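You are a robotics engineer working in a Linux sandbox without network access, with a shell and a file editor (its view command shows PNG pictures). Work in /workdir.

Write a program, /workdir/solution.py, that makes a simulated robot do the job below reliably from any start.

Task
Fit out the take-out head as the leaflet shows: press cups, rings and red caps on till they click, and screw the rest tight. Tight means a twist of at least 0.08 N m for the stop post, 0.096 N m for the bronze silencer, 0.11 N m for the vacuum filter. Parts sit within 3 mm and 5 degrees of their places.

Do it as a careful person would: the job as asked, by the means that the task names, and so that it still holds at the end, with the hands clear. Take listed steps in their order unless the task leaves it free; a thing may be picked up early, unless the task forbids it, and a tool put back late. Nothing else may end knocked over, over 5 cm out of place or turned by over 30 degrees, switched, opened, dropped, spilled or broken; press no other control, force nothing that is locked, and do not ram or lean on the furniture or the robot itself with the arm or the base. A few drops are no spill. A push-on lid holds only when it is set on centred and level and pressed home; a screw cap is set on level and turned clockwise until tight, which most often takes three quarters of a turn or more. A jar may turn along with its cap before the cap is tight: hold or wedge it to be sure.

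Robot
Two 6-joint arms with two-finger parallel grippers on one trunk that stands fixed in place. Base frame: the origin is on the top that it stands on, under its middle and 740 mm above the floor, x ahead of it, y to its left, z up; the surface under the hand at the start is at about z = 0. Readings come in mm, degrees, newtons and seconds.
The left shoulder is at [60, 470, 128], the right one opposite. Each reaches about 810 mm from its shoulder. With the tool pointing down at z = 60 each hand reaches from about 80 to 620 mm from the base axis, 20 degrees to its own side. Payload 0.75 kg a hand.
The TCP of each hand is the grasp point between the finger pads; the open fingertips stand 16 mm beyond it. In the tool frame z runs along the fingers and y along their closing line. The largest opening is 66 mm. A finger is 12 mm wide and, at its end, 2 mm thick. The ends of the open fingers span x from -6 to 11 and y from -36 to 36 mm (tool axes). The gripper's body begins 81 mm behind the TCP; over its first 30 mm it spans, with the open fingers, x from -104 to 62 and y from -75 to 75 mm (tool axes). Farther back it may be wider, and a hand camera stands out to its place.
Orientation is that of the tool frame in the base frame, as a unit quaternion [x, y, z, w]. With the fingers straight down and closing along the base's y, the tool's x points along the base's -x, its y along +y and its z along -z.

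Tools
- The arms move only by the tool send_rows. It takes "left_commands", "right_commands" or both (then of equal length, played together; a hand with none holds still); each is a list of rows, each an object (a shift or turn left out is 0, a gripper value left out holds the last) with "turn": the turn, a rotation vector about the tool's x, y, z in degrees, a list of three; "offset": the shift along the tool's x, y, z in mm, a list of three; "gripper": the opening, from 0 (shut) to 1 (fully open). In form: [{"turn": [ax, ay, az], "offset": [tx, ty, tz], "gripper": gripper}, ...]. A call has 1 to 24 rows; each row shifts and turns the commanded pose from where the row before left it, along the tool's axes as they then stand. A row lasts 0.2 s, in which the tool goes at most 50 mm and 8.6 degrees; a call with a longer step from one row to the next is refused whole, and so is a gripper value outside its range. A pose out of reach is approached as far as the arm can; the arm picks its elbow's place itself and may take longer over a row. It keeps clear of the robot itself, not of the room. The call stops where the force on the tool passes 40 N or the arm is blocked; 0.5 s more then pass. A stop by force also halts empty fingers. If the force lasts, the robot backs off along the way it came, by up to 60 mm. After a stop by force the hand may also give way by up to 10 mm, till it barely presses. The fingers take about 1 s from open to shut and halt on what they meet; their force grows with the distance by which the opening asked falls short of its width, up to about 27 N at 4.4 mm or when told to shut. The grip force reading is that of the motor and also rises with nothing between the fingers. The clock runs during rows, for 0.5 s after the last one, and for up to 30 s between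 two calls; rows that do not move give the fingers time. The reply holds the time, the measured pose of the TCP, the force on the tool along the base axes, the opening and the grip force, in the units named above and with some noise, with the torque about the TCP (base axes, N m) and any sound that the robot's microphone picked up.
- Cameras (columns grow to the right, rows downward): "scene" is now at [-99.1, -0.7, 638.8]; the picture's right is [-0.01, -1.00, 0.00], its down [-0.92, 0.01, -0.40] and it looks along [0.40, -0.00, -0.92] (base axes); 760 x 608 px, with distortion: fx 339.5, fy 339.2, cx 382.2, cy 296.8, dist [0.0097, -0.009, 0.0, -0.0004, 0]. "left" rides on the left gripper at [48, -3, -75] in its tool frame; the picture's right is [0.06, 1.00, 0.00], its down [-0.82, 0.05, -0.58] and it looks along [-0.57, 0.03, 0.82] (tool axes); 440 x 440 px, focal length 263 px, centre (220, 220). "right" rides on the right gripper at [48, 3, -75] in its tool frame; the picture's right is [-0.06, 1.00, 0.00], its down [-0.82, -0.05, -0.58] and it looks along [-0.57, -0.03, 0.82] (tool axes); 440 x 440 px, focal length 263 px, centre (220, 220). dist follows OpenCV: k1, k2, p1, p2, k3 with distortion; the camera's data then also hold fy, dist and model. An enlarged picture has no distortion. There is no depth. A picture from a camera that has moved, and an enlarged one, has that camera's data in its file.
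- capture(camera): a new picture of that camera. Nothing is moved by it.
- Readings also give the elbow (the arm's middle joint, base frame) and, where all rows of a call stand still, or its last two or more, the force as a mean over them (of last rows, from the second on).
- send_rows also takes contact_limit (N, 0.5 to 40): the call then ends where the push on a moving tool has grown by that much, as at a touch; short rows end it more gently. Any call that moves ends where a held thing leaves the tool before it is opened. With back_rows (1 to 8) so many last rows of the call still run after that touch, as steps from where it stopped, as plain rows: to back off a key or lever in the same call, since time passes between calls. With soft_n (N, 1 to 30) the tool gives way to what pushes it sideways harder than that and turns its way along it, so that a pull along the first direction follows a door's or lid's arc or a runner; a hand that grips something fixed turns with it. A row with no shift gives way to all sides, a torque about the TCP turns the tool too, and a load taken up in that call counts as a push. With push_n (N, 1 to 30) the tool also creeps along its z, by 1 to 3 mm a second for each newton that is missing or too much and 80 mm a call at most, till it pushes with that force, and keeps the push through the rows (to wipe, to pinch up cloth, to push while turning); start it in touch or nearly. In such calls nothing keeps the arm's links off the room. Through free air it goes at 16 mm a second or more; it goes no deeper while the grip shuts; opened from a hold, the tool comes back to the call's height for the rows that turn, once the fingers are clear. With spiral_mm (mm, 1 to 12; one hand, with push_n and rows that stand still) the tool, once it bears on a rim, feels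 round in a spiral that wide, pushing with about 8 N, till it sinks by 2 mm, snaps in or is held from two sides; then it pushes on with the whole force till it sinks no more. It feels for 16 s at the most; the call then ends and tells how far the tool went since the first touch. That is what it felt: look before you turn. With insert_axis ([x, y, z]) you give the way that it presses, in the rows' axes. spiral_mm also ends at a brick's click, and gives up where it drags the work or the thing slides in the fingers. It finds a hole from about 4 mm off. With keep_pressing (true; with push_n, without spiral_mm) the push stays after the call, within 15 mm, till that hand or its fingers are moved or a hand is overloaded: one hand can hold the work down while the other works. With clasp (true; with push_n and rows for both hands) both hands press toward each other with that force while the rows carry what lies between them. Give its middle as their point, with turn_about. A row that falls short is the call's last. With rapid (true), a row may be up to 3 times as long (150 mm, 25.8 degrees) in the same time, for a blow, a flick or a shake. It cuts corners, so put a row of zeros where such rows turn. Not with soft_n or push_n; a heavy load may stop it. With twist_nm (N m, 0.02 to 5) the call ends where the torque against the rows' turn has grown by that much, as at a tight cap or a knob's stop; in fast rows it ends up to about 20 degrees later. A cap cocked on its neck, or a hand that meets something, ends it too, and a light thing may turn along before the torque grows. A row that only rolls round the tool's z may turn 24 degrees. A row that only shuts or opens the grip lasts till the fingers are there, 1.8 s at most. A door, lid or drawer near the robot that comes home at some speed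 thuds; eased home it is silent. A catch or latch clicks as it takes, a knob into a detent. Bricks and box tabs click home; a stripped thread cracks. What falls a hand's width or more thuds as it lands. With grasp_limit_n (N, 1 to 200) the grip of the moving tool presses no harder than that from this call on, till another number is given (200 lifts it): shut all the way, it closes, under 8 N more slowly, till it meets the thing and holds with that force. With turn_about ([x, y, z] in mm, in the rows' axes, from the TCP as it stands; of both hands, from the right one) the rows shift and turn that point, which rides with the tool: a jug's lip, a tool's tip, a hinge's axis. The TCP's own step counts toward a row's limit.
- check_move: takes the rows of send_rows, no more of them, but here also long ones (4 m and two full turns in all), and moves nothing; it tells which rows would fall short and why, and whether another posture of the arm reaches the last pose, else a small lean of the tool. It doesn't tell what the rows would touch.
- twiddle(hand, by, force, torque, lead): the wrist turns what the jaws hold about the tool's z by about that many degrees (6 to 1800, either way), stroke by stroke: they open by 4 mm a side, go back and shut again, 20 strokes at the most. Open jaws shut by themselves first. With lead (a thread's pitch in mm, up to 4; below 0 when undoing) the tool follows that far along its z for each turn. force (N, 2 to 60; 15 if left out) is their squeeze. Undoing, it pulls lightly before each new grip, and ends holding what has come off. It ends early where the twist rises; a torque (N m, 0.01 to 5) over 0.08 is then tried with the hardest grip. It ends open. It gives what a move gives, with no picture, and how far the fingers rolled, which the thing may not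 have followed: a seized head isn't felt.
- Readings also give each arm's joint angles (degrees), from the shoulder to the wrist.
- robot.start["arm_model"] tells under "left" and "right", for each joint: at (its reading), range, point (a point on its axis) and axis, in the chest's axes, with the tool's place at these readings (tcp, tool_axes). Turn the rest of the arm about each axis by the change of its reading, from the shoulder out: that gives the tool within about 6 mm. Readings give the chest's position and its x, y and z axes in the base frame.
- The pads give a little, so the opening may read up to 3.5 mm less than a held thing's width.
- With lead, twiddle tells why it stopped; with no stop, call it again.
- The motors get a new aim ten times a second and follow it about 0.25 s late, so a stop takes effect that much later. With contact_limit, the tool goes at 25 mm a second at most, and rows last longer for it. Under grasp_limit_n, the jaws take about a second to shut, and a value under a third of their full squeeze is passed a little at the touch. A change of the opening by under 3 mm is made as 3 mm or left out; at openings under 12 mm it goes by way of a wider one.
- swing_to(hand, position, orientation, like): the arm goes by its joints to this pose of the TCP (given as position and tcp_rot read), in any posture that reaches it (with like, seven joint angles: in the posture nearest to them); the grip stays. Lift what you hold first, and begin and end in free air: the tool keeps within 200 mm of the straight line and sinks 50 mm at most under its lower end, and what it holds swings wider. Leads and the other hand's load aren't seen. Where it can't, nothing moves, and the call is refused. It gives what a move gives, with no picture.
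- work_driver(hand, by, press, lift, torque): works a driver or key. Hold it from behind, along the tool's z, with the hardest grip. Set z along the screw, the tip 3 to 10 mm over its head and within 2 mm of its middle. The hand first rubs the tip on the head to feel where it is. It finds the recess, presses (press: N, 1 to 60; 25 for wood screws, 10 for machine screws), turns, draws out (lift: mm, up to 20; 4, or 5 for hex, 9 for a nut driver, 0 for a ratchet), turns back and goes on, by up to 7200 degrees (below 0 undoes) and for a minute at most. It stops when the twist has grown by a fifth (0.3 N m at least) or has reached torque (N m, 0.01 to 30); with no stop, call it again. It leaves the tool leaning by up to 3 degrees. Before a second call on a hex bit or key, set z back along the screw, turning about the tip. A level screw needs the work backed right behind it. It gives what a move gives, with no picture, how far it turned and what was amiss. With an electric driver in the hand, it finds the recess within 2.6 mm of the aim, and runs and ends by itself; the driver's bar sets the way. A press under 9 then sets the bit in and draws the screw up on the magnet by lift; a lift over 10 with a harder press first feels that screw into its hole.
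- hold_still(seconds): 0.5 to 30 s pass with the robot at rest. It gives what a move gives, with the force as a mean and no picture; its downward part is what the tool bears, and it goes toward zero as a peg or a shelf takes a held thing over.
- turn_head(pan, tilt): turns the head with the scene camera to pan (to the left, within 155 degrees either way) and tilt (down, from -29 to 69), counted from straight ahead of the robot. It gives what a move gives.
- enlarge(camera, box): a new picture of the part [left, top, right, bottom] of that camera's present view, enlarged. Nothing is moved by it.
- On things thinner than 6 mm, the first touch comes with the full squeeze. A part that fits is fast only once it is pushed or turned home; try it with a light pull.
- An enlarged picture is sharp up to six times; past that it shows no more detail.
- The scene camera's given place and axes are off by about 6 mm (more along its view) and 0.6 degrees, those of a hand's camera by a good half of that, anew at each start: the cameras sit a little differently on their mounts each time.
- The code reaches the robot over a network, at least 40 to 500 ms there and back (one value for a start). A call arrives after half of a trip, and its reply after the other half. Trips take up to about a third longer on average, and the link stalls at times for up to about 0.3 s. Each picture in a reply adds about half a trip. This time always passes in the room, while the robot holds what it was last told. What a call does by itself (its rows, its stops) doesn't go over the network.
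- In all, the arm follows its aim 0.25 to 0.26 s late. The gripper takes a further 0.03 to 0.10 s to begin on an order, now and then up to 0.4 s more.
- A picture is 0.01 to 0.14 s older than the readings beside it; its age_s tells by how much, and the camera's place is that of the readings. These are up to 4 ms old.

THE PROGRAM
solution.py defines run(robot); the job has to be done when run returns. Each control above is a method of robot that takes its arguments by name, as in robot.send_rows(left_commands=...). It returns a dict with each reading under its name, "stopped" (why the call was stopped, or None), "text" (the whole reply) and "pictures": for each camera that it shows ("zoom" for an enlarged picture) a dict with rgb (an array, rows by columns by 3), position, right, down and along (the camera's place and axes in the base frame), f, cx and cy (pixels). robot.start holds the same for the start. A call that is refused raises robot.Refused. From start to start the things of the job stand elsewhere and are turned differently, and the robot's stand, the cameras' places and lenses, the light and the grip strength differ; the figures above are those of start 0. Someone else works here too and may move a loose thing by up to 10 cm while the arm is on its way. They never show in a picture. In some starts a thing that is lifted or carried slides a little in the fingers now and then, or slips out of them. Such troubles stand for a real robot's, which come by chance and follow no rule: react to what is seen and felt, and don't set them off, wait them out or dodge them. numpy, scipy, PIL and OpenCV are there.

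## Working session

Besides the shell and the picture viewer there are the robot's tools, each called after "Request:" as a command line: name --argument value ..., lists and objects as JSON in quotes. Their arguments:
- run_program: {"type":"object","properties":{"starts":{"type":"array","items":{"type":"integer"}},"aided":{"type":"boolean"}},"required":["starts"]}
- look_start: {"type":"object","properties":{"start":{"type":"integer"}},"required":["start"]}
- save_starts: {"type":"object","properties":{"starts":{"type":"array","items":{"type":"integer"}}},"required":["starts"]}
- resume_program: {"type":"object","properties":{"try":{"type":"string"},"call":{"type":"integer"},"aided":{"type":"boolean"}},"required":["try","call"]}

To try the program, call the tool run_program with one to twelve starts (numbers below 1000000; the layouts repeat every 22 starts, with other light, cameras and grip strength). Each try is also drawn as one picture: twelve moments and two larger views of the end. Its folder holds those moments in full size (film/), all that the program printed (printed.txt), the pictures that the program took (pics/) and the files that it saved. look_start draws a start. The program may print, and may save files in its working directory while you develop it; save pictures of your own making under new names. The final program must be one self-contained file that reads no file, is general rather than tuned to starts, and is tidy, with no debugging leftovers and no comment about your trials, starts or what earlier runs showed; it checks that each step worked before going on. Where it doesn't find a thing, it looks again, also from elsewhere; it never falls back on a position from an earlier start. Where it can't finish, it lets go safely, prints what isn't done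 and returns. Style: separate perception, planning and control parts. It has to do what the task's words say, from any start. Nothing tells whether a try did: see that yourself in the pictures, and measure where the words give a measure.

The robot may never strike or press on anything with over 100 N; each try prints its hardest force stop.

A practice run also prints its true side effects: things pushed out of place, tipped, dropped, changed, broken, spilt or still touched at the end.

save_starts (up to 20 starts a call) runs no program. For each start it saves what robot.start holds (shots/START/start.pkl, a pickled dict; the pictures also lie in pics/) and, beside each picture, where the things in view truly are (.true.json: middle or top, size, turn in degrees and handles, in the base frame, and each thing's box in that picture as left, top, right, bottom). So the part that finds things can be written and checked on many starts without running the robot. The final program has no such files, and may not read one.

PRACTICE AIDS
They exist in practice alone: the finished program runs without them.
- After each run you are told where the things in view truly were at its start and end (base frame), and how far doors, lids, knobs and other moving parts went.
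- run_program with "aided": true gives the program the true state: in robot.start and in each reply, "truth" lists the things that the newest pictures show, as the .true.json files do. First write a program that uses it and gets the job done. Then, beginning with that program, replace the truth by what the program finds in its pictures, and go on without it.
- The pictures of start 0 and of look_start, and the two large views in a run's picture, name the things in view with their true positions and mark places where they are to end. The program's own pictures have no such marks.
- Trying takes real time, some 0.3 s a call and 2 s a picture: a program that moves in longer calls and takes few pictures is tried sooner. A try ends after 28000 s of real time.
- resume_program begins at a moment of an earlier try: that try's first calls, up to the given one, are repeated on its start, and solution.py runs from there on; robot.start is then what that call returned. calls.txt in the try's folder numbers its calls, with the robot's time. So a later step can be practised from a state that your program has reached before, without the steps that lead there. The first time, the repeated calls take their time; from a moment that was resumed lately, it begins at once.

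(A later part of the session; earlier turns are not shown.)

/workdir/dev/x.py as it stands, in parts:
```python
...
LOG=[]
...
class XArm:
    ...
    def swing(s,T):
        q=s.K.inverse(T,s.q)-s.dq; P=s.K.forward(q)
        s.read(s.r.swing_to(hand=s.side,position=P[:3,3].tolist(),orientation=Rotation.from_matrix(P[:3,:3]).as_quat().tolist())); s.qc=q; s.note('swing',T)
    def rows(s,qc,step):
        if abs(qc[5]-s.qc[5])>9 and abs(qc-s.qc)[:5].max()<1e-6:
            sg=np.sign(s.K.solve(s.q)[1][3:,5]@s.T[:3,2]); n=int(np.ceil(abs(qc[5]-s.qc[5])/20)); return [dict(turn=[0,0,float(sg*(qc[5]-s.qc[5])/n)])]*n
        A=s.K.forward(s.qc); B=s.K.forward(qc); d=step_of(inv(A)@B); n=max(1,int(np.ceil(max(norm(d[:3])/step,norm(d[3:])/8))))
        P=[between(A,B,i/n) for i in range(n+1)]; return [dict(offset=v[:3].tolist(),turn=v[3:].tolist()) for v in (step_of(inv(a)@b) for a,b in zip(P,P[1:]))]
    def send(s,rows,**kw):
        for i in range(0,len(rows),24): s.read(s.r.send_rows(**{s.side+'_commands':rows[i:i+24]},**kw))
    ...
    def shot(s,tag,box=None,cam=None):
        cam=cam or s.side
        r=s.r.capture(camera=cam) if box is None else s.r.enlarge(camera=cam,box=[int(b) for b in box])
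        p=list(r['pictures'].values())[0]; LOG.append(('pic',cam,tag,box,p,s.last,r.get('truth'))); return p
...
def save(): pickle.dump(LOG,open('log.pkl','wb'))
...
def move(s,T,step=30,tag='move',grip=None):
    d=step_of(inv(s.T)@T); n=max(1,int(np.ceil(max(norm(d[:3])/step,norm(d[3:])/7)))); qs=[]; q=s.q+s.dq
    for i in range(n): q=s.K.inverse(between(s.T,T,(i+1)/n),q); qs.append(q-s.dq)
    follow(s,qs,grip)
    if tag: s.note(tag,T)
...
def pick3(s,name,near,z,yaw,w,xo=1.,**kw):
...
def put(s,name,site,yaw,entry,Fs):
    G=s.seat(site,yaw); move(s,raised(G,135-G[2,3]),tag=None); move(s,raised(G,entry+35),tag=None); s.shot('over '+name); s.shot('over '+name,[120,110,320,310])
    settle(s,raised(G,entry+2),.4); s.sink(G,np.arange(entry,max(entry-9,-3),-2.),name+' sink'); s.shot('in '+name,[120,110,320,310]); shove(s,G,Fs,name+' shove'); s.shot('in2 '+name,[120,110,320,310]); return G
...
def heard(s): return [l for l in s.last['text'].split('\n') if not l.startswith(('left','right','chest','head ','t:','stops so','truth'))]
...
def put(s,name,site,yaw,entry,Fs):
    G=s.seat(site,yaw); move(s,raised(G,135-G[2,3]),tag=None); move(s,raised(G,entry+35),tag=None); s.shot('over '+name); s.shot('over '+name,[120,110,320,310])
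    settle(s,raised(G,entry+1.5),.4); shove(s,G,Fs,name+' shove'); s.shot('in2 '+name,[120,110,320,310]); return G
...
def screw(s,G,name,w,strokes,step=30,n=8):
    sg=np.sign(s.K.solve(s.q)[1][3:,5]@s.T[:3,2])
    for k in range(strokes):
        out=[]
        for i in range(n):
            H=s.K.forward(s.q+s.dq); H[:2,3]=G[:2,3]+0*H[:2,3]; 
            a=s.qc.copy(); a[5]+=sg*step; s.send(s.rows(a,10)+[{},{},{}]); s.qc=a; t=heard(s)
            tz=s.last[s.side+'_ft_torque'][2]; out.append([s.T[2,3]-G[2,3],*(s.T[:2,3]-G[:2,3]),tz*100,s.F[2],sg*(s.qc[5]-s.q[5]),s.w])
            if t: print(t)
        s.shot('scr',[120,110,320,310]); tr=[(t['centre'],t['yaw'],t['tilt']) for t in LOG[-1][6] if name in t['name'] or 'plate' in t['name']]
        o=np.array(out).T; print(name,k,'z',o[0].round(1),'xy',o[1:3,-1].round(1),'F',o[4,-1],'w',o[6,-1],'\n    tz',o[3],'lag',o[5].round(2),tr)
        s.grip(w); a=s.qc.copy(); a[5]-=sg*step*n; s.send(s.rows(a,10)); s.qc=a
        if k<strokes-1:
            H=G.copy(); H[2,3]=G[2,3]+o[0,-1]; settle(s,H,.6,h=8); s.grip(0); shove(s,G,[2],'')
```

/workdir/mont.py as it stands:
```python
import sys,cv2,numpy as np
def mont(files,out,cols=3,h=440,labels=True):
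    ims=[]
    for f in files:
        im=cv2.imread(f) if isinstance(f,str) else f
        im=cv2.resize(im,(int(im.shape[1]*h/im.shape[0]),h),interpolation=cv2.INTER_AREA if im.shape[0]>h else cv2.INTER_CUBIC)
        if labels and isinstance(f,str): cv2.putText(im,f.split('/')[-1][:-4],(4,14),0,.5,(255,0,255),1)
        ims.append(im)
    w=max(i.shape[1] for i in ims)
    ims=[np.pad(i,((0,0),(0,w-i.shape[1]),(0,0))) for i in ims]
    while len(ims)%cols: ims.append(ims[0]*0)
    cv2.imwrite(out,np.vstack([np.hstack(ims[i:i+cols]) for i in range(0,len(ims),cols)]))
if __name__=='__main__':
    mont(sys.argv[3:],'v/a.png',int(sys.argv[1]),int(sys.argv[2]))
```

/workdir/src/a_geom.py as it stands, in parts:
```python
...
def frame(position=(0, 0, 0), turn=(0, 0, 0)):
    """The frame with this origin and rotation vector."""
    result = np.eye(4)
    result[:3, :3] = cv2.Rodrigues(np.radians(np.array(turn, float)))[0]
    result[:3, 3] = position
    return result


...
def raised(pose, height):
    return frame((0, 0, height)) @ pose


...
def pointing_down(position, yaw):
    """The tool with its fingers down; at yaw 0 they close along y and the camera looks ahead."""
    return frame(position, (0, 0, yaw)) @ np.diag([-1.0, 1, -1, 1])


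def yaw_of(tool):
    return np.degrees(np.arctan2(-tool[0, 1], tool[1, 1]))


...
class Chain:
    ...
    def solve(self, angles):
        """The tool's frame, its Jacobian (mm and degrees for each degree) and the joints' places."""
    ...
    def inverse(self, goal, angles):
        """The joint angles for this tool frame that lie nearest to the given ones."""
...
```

```bash
cd /workdir && cut -c1-260 runs/015_start2/printed.txt | grep -v '^grip\|^settle\|^ cmd\|^     [xz]' | head -34
```

```text
swing    t2 [ 151.09 -263.57  196.28] err [ 1.09  0.43 -3.72] [-1.03  0.57 -0.07] lag [-0.31  1.04 -0.07  0.11  0.2  -0.25] F [4.7 7.9 4.3] w 65.9 0.0 
silencer part in tool [ 0.63  0.   28.65] [ 0. -0. -1.]
lift10   t20 [ 109.1  -308.77   39.53] err [0.1  1.23 0.53] [ 0.52  0.16 -0.15] lag [-0.2   0.88  0.66 -0.07 -0.32 -0.19] F [ 1.4  2.6 -8.3] w 19.7 24.6 
silencer shove cmd [0. 0. 0. 0. 2.] 
[  70.35   22.16   91.39   -1.82   64.34 -106.3 ]
silencer 0 z [3.  2.9 2.7 2.5 2.4 2.3 2.1 2. ] xy [ 0.9 -0.5] F 13.4 w 19.7 
    tz [ 2.  7.  7.  5.  7.  8.  5. -2.] lag [-0.02  0.22  0.46  0.24  0.2   0.39  0.38  0.23] [([171.0, 8.0, 25.0], -78.0, 0), ([221.0, -55.0, 54.0], 155.0, 0)]
silencer 1 z [0.6 0.5 0.4 0.3 0.2 0.4 0.2 0.1] xy [ 0.6 -0.7] F 8.6 w 19.7 
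    tz [ 7.  6.  7. -1.  4.  6. -1.  4.] lag [0.57 0.48 0.45 0.25 0.3  0.42 0.46 0.37] [([171.0, 8.0, 25.0], -78.0, 0), ([221.0, -55.0, 53.0], -85.0, 0)]
silencer 2 z [-0.2 -0.3 -0.4 -0.5 -0.6 -0.7 -0.7 -0.9] xy [ 1.  -0.9] F 13.2 w 19.7 
    tz [ 3.  6.  4.  4. 10.  6.  7. -1.] lag [-0.    0.07  0.71  0.26  0.47  0.46  0.26  0.09] [([171.0, 8.0, 25.0], -78.0, 0), ([221.0, -55.0, 52.0], 36.0, 0)]
silencer 3 z [-2.8 -2.9 -3.1 -3.2 -3.3 -3.4 -3.5 -3.7] xy [ 0.8 -0.8] F 9.6 w 20.8 
    tz [-4. -2.  2.  5. 10.  1.  7.  0.] lag [ 0.22 -0.09  0.57  0.29  0.17 -0.02  0.3  -0.1 ] [([171.0, 7.0, 25.0], -78.0, 0), ([221.0, -55.0, 52.0], 157.0, 0)]
silencer 4 z [-3.9 -4.2 -4.3 -4.7 -6.1 -7.1 -7.2 -7. ] xy [-6.   5.5] F 5.7 w 12.2 
    tz [ 0.  7.  4. 11. 15.  6.  0. 11.] lag [-0.04  0.48  0.37  0.49  0.47  0.59  0.15  0.71] [([172.0, 3.0, 25.0], -79.0, 0), ([222.0, -61.0, 51.0], 33.0, 0)]
swing    t189 [ 71.68 196.05 193.28] err [ 1.68 -0.95 -6.72] [1.73 0.02 0.31] lag [-0.31  1.49 -0.08 -0.05  0.31  0.01] F [  0.4 -12.3   3. ] w 65.9 0.1 
post part in tool [-0.43  0.   28.47] [-0. -0. -1.]
lift10   t197 [ 70.58 196.8   37.98] err [ 0.58 -0.2  -1.02] [ 0.61  0.03 -0.26] lag [-0.27  1.83  0.58  0.26  0.01 -0.57] F [ 0.1 -0.1 -9.1] w 17.6 24.8 
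post shove cmd [0. 0. 0. 0. 2.] 
[ 69.25   6.82 112.97   1.99  59.8  120.52]
post 0 z [5.5 4.2 2.4 2.3 2.2 2.1 2.  1.9] xy [ 0.8 -0.7] F 7.6 w 17.6 
    tz [-2.  5.  6. 11.  5.  8.  4.  1.] lag [0.04 0.49 0.26 0.53 0.2  0.16 0.04 0.28] [([173.0, 5.0, 25.0], -78.0, 0), ([182.0, 134.0, 56.0], 135.0, 0), ([101.0, 246.0, 21.0], -97.0, 0)]
post 1 z [0.8 0.7 0.6 0.5 0.4 0.3 0.2 0.1] xy [ 0.3 -0.4] F 11.7 w 17.6 
    tz [10. -1.  8.  9.  7.  7.  3.  0.] lag [ 0.29  0.41  0.59  0.3   0.23  0.28  0.38 -0.03] [([173.0, 6.0, 25.0], -78.0, 0), ([181.0, 135.0, 55.0], -104.0, 0), ([101.0, 246.0, 21.0], -97.0, 0)]
post 2 z [-0.3 -0.2 -0.3 -0.4 -0.5 -0.6 -0.7 -1. ] xy [-0.1 -0.2] F 13.1 w 17.6 
    tz [ 1.  1.  2.  4.  0. -1.  5. -2.] lag [-0.01  0.05  0.16  0.34  0.11  0.1   0.13  0.07] [([173.0, 6.0, 25.0], -77.0, 0), ([181.0, 135.0, 54.0], 21.0, 0), ([101.0, 246.0, 21.0], -97.0, 0)]
post 3 z [-1.7 -1.8 -1.9 -1.7 -1.8 -1.9 -2.3 -2.4] xy [ 0.1 -0.5] F 14.0 w 17.6 
    tz [10.  4.  2.  8.  6.  4.  3.  2.] lag [ 0.36  0.29 -0.11  0.29  0.15  0.23  0.05  0.21] [([173.0, 6.0, 25.0], -77.0, 0), ([181.0, 135.0, 54.0], 139.0, 0), ([101.0, 246.0, 21.0], -97.0, 0)]
post 4 z [-3.3 -3.4 -3.3 -3.4 -3.5 -3.6 -3.7 -3.4] xy [-1.9  0.2] F 14.1 w 17.6 
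    tz [ 1.  3.  4. 10.  2. 17. 23. 20.] lag [0.34 0.27 0.35 0.52 0.09 0.39 0.9  1.08] [([173.0, 6.0, 25.0], -77.0, 0), ([181.0, 135.0, 53.0], -59.0, 0), ([101.0, 246.0, 21.0], -97.0, 0)]
```

```bash
cd /workdir && cat >> dev/x.py <<'E'
def screw(s,G,name,w,tw,n=12):
    sg=np.sign(s.K.solve(s.q)[1][3:,5]@s.T[:3,2]); q5=s.q[5]; tot=0
    def rep(tag):
        s.shot('scr',[120,110,320,310]); tr=[(t['centre'],t['yaw']) for t in LOG[-1][6] if (name in t['name'] and t['centre'][2]>40) or 'plate' in t['name']]
        print(name,tag,'e',s.T[:3,3]-G[:3,3],'yaw %.1f'%yaw_of(s.T),'tz',s.last[s.side+'_ft_torque'][2],'F',s.F,'lag %.2f'%(sg*(s.qc[5]-s.q[5])),s.w,tr,heard(s))
    for k in range(8):
        q0=s.q[5]; s.send([dict(turn=[0,0,20.])]*n,twist_nm=tw); s.qc[5]+=sg*20*n; tot+=sg*(s.q[5]-q0); rep('stroke %d %.0f'%(k,tot))
        if s.last['stopped']: break
        if k==0:
            H=G.copy(); H[2,3]=s.T[2,3]; a=s.K.inverse(frame((*(H[:3,3]-s.T[:3,3]),))@s.T,s.q+s.dq)-s.dq-s.lag-[0,.7,.3,0,0,0]; s.send(s.rows(a,10)); s.qc=a
        s.send([dict(gripper=w/66)]); s.send([dict(turn=[0,0,-20.])]*n); s.qc[5]-=sg*20*n; s.send([dict(gripper=0)])
    s.qc=s.q.copy()
    for i in range(8):
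        s.send([dict(turn=[0,0,5.])]); s.qc[5]+=sg*5; rep('more')
    s.send([dict(gripper=w/66)]); rep('open')
E
cat > dev/e10.py <<'E'
def run(robot):
  try:
    L=XArm(robot,'left'); R=XArm(robot,'right'); FS=[0,0,0,0,2]
    R.swing(pointing_down((150,-264,200),60))
    pick3(R,'silencer',(62,-264),29,60,36,xo=0)
    move(R,pointing_down((200,-150,135),120),tag=None); move(R,pointing_down((200,-100,135),180),tag=None)
    G=put(R,'silencer',(36,-72,32),180,8,FS)
    screw(R,G,'silencer',30,.1); move(R,raised(R.T,100),10,tag=None); move(R,pointing_down((250,-400,200),100),tag=None)
    L.swing(pointing_down((120,319,200),-80))
    pick3(L,'filter',(75,319),29,-80,44,xo=0)
    move(L,pointing_down((150,150,135),-20),tag=None)
    G=put(L,'filter',(36,70,32),50,8,FS)
    screw(L,G,'filter',39,.12); move(L,raised(L.T,100),10,tag=None)
  finally: save()
E
cat src/a_geom.py dev/x.py dev/e10.py > solution.py
```

```text
(no output)
```

Request:
run_program --starts '[2]' --aided true

```text
start 2: the program ran to its end; ended at 202 s after 148 calls; force stops 1, the hardest at 40 N; side effects: none; picture: runs/016_start2/film.png
truly, at the start (base frame, mm): take-out head plate middle [171.0, 8.0, 25.0], turned -78.0 degrees; suction cup middle [202.0, 422.0, 13.0], turned -80.0 degrees; centring ring middle [126.0, -229.0, 18.0], turned -57.0 degrees; suction cup middle [210.0, 319.0, 13.0], turned -64.0 degrees; centring ring middle [51.0, -339.0, 18.0], turned -58.0 degrees; suction cup middle [220.0, 266.0, 13.0], turned -90.0 degrees; centring ring middle [249.0, -194.0, 18.0], turned -116.0 degrees; suction cup middle [300.0, 90.0, 13.0], turned -115.0 degrees; centring ring middle [244.0, -270.0, 18.0], turned -102.0 degrees; blanking cap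 middle [135.0, 289.0, 10.0], turned -109.0 degrees; stop post middle [70.0, 197.0, 21.0], turned -116.0 degrees; blanking cap middle [230.0, 187.0, 10.0], turned -123.0 degrees; stop post middle [101.0, 246.0, 21.0], turned -97.0 degrees; bronze silencer middle [62.0, -264.0, 19.0], turned -96.0 degrees; vacuum filter middle [75.0, 319.0, 20.0], turned -96.0 degrees; insulating tape middle [580.0, -520.0, 10.0], turned -90.0 degrees
truly, at the end (base frame, mm): take-out head plate middle [173.0, 5.0, 25.0], turned -78.0 degrees; suction cup middle [202.0, 422.0, 13.0], turned -80.0 degrees; centring ring middle [126.0, -229.0, 18.0], turned -57.0 degrees; suction cup middle [210.0, 319.0, 13.0], turned -64.0 degrees; centring ring middle [51.0, -339.0, 18.0], turned -58.0 degrees; suction cup middle [220.0, 266.0, 13.0], turned -90.0 degrees; centring ring middle [249.0, -194.0, 18.0], turned -116.0 degrees; suction cup middle [300.0, 90.0, 13.0], turned -115.0 degrees; centring ring middle [244.0, -270.0, 18.0], turned -102.0 degrees; blanking cap middle [135.0, 289.0, 10.0], turned -109.0 degrees; stop post middle [70.0, 197.0, 21.0], turned -116.0 degrees; blanking cap middle [230.0, 187.0, 10.0], turned -123.0 degrees; stop post middle [101.0, 246.0, 21.0], turned -97.0 degrees; bronze silencer middle [223.0, -58.0, 51.0], turned 24.0 degrees; vacuum filter middle [193.0, 81.0, 52.0], turned 35.0 degrees; leaflet middle [467.0, 38.0, 133.0], turned -93.0 degrees
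[-0.1   0.2  -0.18 -0.    0.03 -0.01]
   F 0 ['stopped in row 1 (left hand): the force on the tool passed its limit at 40 N (the readings are from after the stop); the commanded pose is now the measured one']
filter shove cmd [0.] 
     z   [5.3] 
     x [1.2] y [1.4] Fz [-1.] w 27.5
filter stroke 0 239 e [0.46 1.21 4.9 ] yaw 170.9 tz 0.05 F [-0.8  0.7 -4.7] lag 0.78 27.3 [([172.0, 7.0, 25.0], -77.0), ([192.0, 83.0, 57.0], 157.0)] []
filter stroke 1 478 e [ 0.94 -0.34  6.32] yaw 171.6 tz 0.02 F [ 1.6 -3.5  0.7] lag 0.83 27.5 [([171.0, 6.0, 26.0], -77.0), ([191.0, 82.0, 56.0], -83.0)] []
filter stroke 2 717 e [ 0.74 -0.53  7.4 ] yaw 171.7 tz 0.07 F [-0.5  1.8 -0.6] lag 0.84 27.5 [([172.0, 6.0, 26.0], -78.0), ([192.0, 81.0, 55.0], 40.0)] []
filter stroke 3 956 e [ 1.15 -0.85  8.01] yaw 171.6 tz 0.07 F [ 1.8 -3.3  0.9] lag 0.79 27.3 [([172.0, 5.0, 26.0], -78.0), ([192.0, 81.0, 54.0], 162.0)] []
filter stroke 4 1084 e [ 1.85 -0.56  8.42] yaw -77.1 tz -0.14 F [-0.5  2.  -0.4] lag 112.07 27.5 [([173.0, 5.0, 25.0], -78.0), ([193.0, 81.0, 52.0], 51.0)] ['stopped in row 9 (left hand): the torque grew by the amount asked; the commanded pose is now the measured one']
filter more e [ 1.85 -0.56  8.42] yaw -80.3 tz 0.16 F [-1.7  5.1 -0.7] lag 1.82 27.5 [([173.0, 5.0, 25.0], -78.0), ([193.0, 81.0, 52.0], 48.0)] []
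filter more e [ 1.85 -0.55  8.41] yaw -85.3 tz 0.2 F [ 0.3 -2.1  1.7] lag 1.69 27.5 [([173.0, 5.0, 25.0], -78.0), ([193.0, 81.0, 52.0], 42.0)] []
filter more e [ 1.94 -0.55  8.4 ] yaw -90.3 tz 0.21 F [ 0.4 -3.   3.4] lag 1.68 27.5 [([173.0, 5.0, 25.0], -78.0), ([193.0, 81.0, 52.0], 37.0)] []
filter more e [ 1.95 -0.55  8.4 ] yaw -93.8 tz 0.55 F [-1.5  3.6 -1. ] lag 3.12 27.5 [([173.0, 5.0, 25.0], -78.0), ([193.0, 81.0, 52.0], 35.0)] []
filter more e [ 1.95 -0.65  8.41] yaw -99.3 tz 0.4 F [-1.2  4.   0.7] lag 2.66 27.8 [([173.0, 5.0, 25.0], -78.0), ([193.0, 81.0, 52.0], 35.0)] []
filter more e [ 1.94 -0.65  8.4 ] yaw -104.6 tz 0.41 F [ 0.5 -0.2 -0.6] lag 2.29 27.5 [([173.0, 5.0, 25.0], -78.0), ([193.0, 81.0, 52.0], 35.0)] []
filter more e [ 2.16 -0.25  8.41] yaw -109.9 tz 0.38 F [-1.4  2.7  1.3] lag 2.10 27.5 [([173.0, 5.0, 25.0], -78.0), ([193.0, 81.0, 52.0], 35.0)] []
filter more e [ 2.15 -0.54  8.4 ] yaw -114.2 tz 0.49 F [ 0.6 -3.6  1.1] lag 2.68 27.5 [([173.0, 5.0, 25.0], -78.0), ([193.0, 81.0, 52.0], 35.0)] []
filter open e [ 2.34 -0.55  8.5 ] yaw -114.3 tz 0.02 F [-1.1  3.4 -1.8] lag 2.58 39.4 [([173.0, 5.0, 25.0], -78.0), ([193.0, 81.0, 52.0], 35.0)] []
```

```bash
cd /workdir && cut -c1-330 runs/016_start2/printed.txt | grep -v '^grip\|^settle\|^ cmd' | head -22
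```

```text
swing    t2 [ 151.62 -262.6   195.78] err [ 1.62  1.4  -4.22] [-1.14  0.52 -0.33] lag [-0.25  1.32 -0.19  0.02  0.12  0.08] F [4.8 8.2 3.7] w 65.9 0.0 
silencer part in tool [-0.06  0.   28.32] [-0. -0. -1.]
lift10   t11 [  62.27 -263.7    40.06] err [0.27 0.3  1.06] [-0.18 -0.11  0.13] lag [ 0.27  1.17  0.63 -0.47  0.07  0.39] F [-0.1  0.1 -8.7] w 19.7 24.6 
silencer shove cmd [0. 0. 0. 0. 2.] 
     z   [6.2 3.3 3.2 3.2 3.2] 
     x [0.8 0.6 0.6 0.6 0.6] y [-0.2  0.1  0.1  0.1  0.1] Fz [ 4.  8. 14. 16. 15.] w 19.7
silencer stroke 0 239 e [-0.25  0.52  2.54] yaw -59.0 tz 0.04 F [-1.   0.2  8.5] lag 0.86 19.7 [([171.0, 8.0, 25.0], -78.0), ([222.0, -55.0, 54.0], 145.0)] []
silencer stroke 1 479 e [-0.21  1.61  2.02] yaw -58.5 tz 0.01 F [-2.6 -1.4  0.8] lag 0.35 19.7 [([171.0, 8.0, 25.0], -77.0), ([222.0, -55.0, 53.0], -94.0)] []
silencer stroke 2 718 e [-0.06  0.12  1.05] yaw -58.3 tz 0.01 F [-1.5  1.1  0.5] lag 0.66 19.4 [([171.0, 8.0, 25.0], -78.0), ([222.0, -55.0, 52.0], 26.0)] []
silencer stroke 3 957 e [-0.76  0.34  0.78] yaw -58.3 tz -0.03 F [ 0.4  2.4 -0.4] lag 0.69 19.7 [([171.0, 8.0, 25.0], -78.0), ([221.0, -55.0, 52.0], 147.0)] []
silencer stroke 4 1069 e [ 0.39 -0.78  0.97] yaw 68.1 tz -0.2 F [-1.4 -2.6  0.3] lag 127.10 19.7 [([172.0, 8.0, 25.0], -77.0), ([222.0, -54.0, 51.0], 35.0)] ['stopped in row 7 (right hand): the torque grew by the amount asked; the commanded pose is now the measured one']
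silencer more e [ 0.31 -0.79  0.66] yaw 65.0 tz 0.16 F [2.3 4.1 2.7] lag 1.73 19.7 [([172.0, 8.0, 25.0], -77.0), ([222.0, -54.0, 51.0], 32.0)] []
silencer more e [ 0.21 -0.69  0.66] yaw 60.0 tz 0.15 F [1.6 3.2 2.5] lag 1.75 19.7 [([172.0, 8.0, 25.0], -77.0), ([222.0, -54.0, 51.0], 27.0)] []
silencer more e [ 0.21 -0.69  0.66] yaw 55.3 tz 0.26 F [-0.6  0.  -0.5] lag 2.10 19.7 [([172.0, 8.0, 25.0], -77.0), ([222.0, -54.0, 51.0], 24.0)] []
silencer more e [ 0.11 -0.68  0.66] yaw 50.8 tz 0.31 F [1.7 4.1 2. ] lag 2.54 19.7 [([172.0, 8.0, 25.0], -77.0), ([222.0, -54.0, 51.0], 24.0)] []
silencer more e [ 0.01 -0.57  0.67] yaw 45.4 tz 0.26 F [ 0.1 -1.2 -0.2] lag 2.26 19.7 [([172.0, 8.0, 25.0], -77.0), ([222.0, -54.0, 51.0], 24.0)] []
silencer more e [ 0.14 -0.4   0.64] yaw 39.6 tz 0.09 F [1.8 2.6 1.8] lag 1.24 19.7 [([172.0, 8.0, 25.0], -77.0), ([222.0, -54.0, 51.0], 24.0)] []
silencer more e [-0.17 -0.48  0.65] yaw 35.1 tz 0.19 F [0.2 2.9 0.6] lag 1.84 19.7 [([172.0, 8.0, 25.0], -77.0), ([222.0, -54.0, 51.0], 24.0)] []
silencer more e [-0.18 -0.47  0.76] yaw 30.6 tz 0.33 F [0.4 3.4 1.3] lag 2.42 19.7 [([172.0, 8.0, 25.0], -77.0), ([222.0, -54.0, 51.0], 24.0)] []
silencer open e [ 0.11 -0.58  0.76] yaw 29.1 tz 0.0 F [-1.4 -1.8 -1.1] lag 0.86 29.7 [([172.0, 8.0, 25.0], -77.0), ([222.0, -54.0, 51.0], 24.0)] []
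swing    t100 [120.92 318.24 198.34] err [ 0.92 -0.76 -1.66] [1.   0.36 0.45] lag [-0.16  1.   -0.23 -0.03  0.29  0.28] F [ 3.2 -6.5  5.7] w 65.9 0.0 
filter part in tool [-1.07  0.   28.65] [ 0.  0. -1.]
```

```bash
cd /workdir && cut -c1-250 runs/016_start2/printed.txt | sed -n '26,36p'; grep -n "" runs/016_start2/calls.txt | sed -n '84,112p' | cut -c1-150;  P=runs/016_start2/pics; python mont.py 7 270 $(ls $P/*zoom.png | tail -17 | head -7)
```

```text
grip     t111 [ 74.63 320.    28.65]  lag [-0.09 -0.16 -0.01  0.09  0.16 -0.32] F [-1.   4.6  5.6] w 27.5 25.2 
filter part in tool [-1.07  0.   28.65] [ 0.  0. -1.]
lift10   t113 [ 74.08 319.46  38.25] err [-0.92  0.46 -0.75] [ 0.29 -0.13 -0.04] lag [ 0.25  1.1   0.9  -0.45 -0.44  0.25] F [  0.3  -1.3 -10.8] w 27.5 25.2 
settle [-0.12  0.37  0.18] 5 drift [-0.1   0.2  -0.18 -0.    0.03 -0.01]
   F 0 ['stopped in row 1 (left hand): the force on the tool passed its limit at 40 N (the readings are from after the stop); the commanded pose is now the measured one']
filter shove cmd [0.] 
     z   [5.3] 
     x [1.2] y [1.4] Fz [-1.] w 27.5
filter stroke 0 239 e [0.46 1.21 4.9 ] yaw 170.9 tz 0.05 F [-0.8  0.7 -4.7] lag 0.78 27.3 [([172.0, 7.0, 25.0], -77.0), ([192.0, 83.0, 57.0], 157.0)] []
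filter stroke 1 478 e [ 0.94 -0.34  6.32] yaw 171.6 tz 0.02 F [ 1.6 -3.5  0.7] lag 0.83 27.5 [([171.0, 6.0, 26.0], -77.0), ([191.0, 82.0, 56.0], -83.0)] []
filter stroke 2 717 e [ 0.74 -0.53  7.4 ] yaw 171.7 tz 0.07 F [-0.5  1.8 -0.6] lag 0.84 27.5 [([172.0, 6.0, 26.0], -78.0), ([192.0, 81.0, 55.0], 40.0)] []
84:84 111.3 s send_rows
85:85 112.8 s send_rows
86:86 114.3 s send_rows
87:87 114.5 s capture
88:88 114.7 s enlarge
89:89 117.5 s send_rows
90:90 120.3 s send_rows
91:91 121.7 s send_rows
92:92 121.8 s capture
93:93 122.1 s enlarge
94:94 124.7 s send_rows
95:95 126.3 s send_rows
96:96 128.6 s send_rows
97:97 130.3 s send_rows
98:98 132.6 s send_rows
99:99 134.1 s send_rows
100:100 136.3 s send_rows
101:101 137.8 s send_rows
102:102 140.1 s send_rows
103:103 141.8 s send_rows
104:104 144.0 s send_rows
105:105 145.3 s send_rows
106:106 145.5 s enlarge
107:107 148.6 s send_rows
108:108 148.8 s enlarge
109:109 149.7 s send_rows
110:110 150.8 s send_rows
111:111 153.9 s send_rows
112:112 155.0 s send_rows
```

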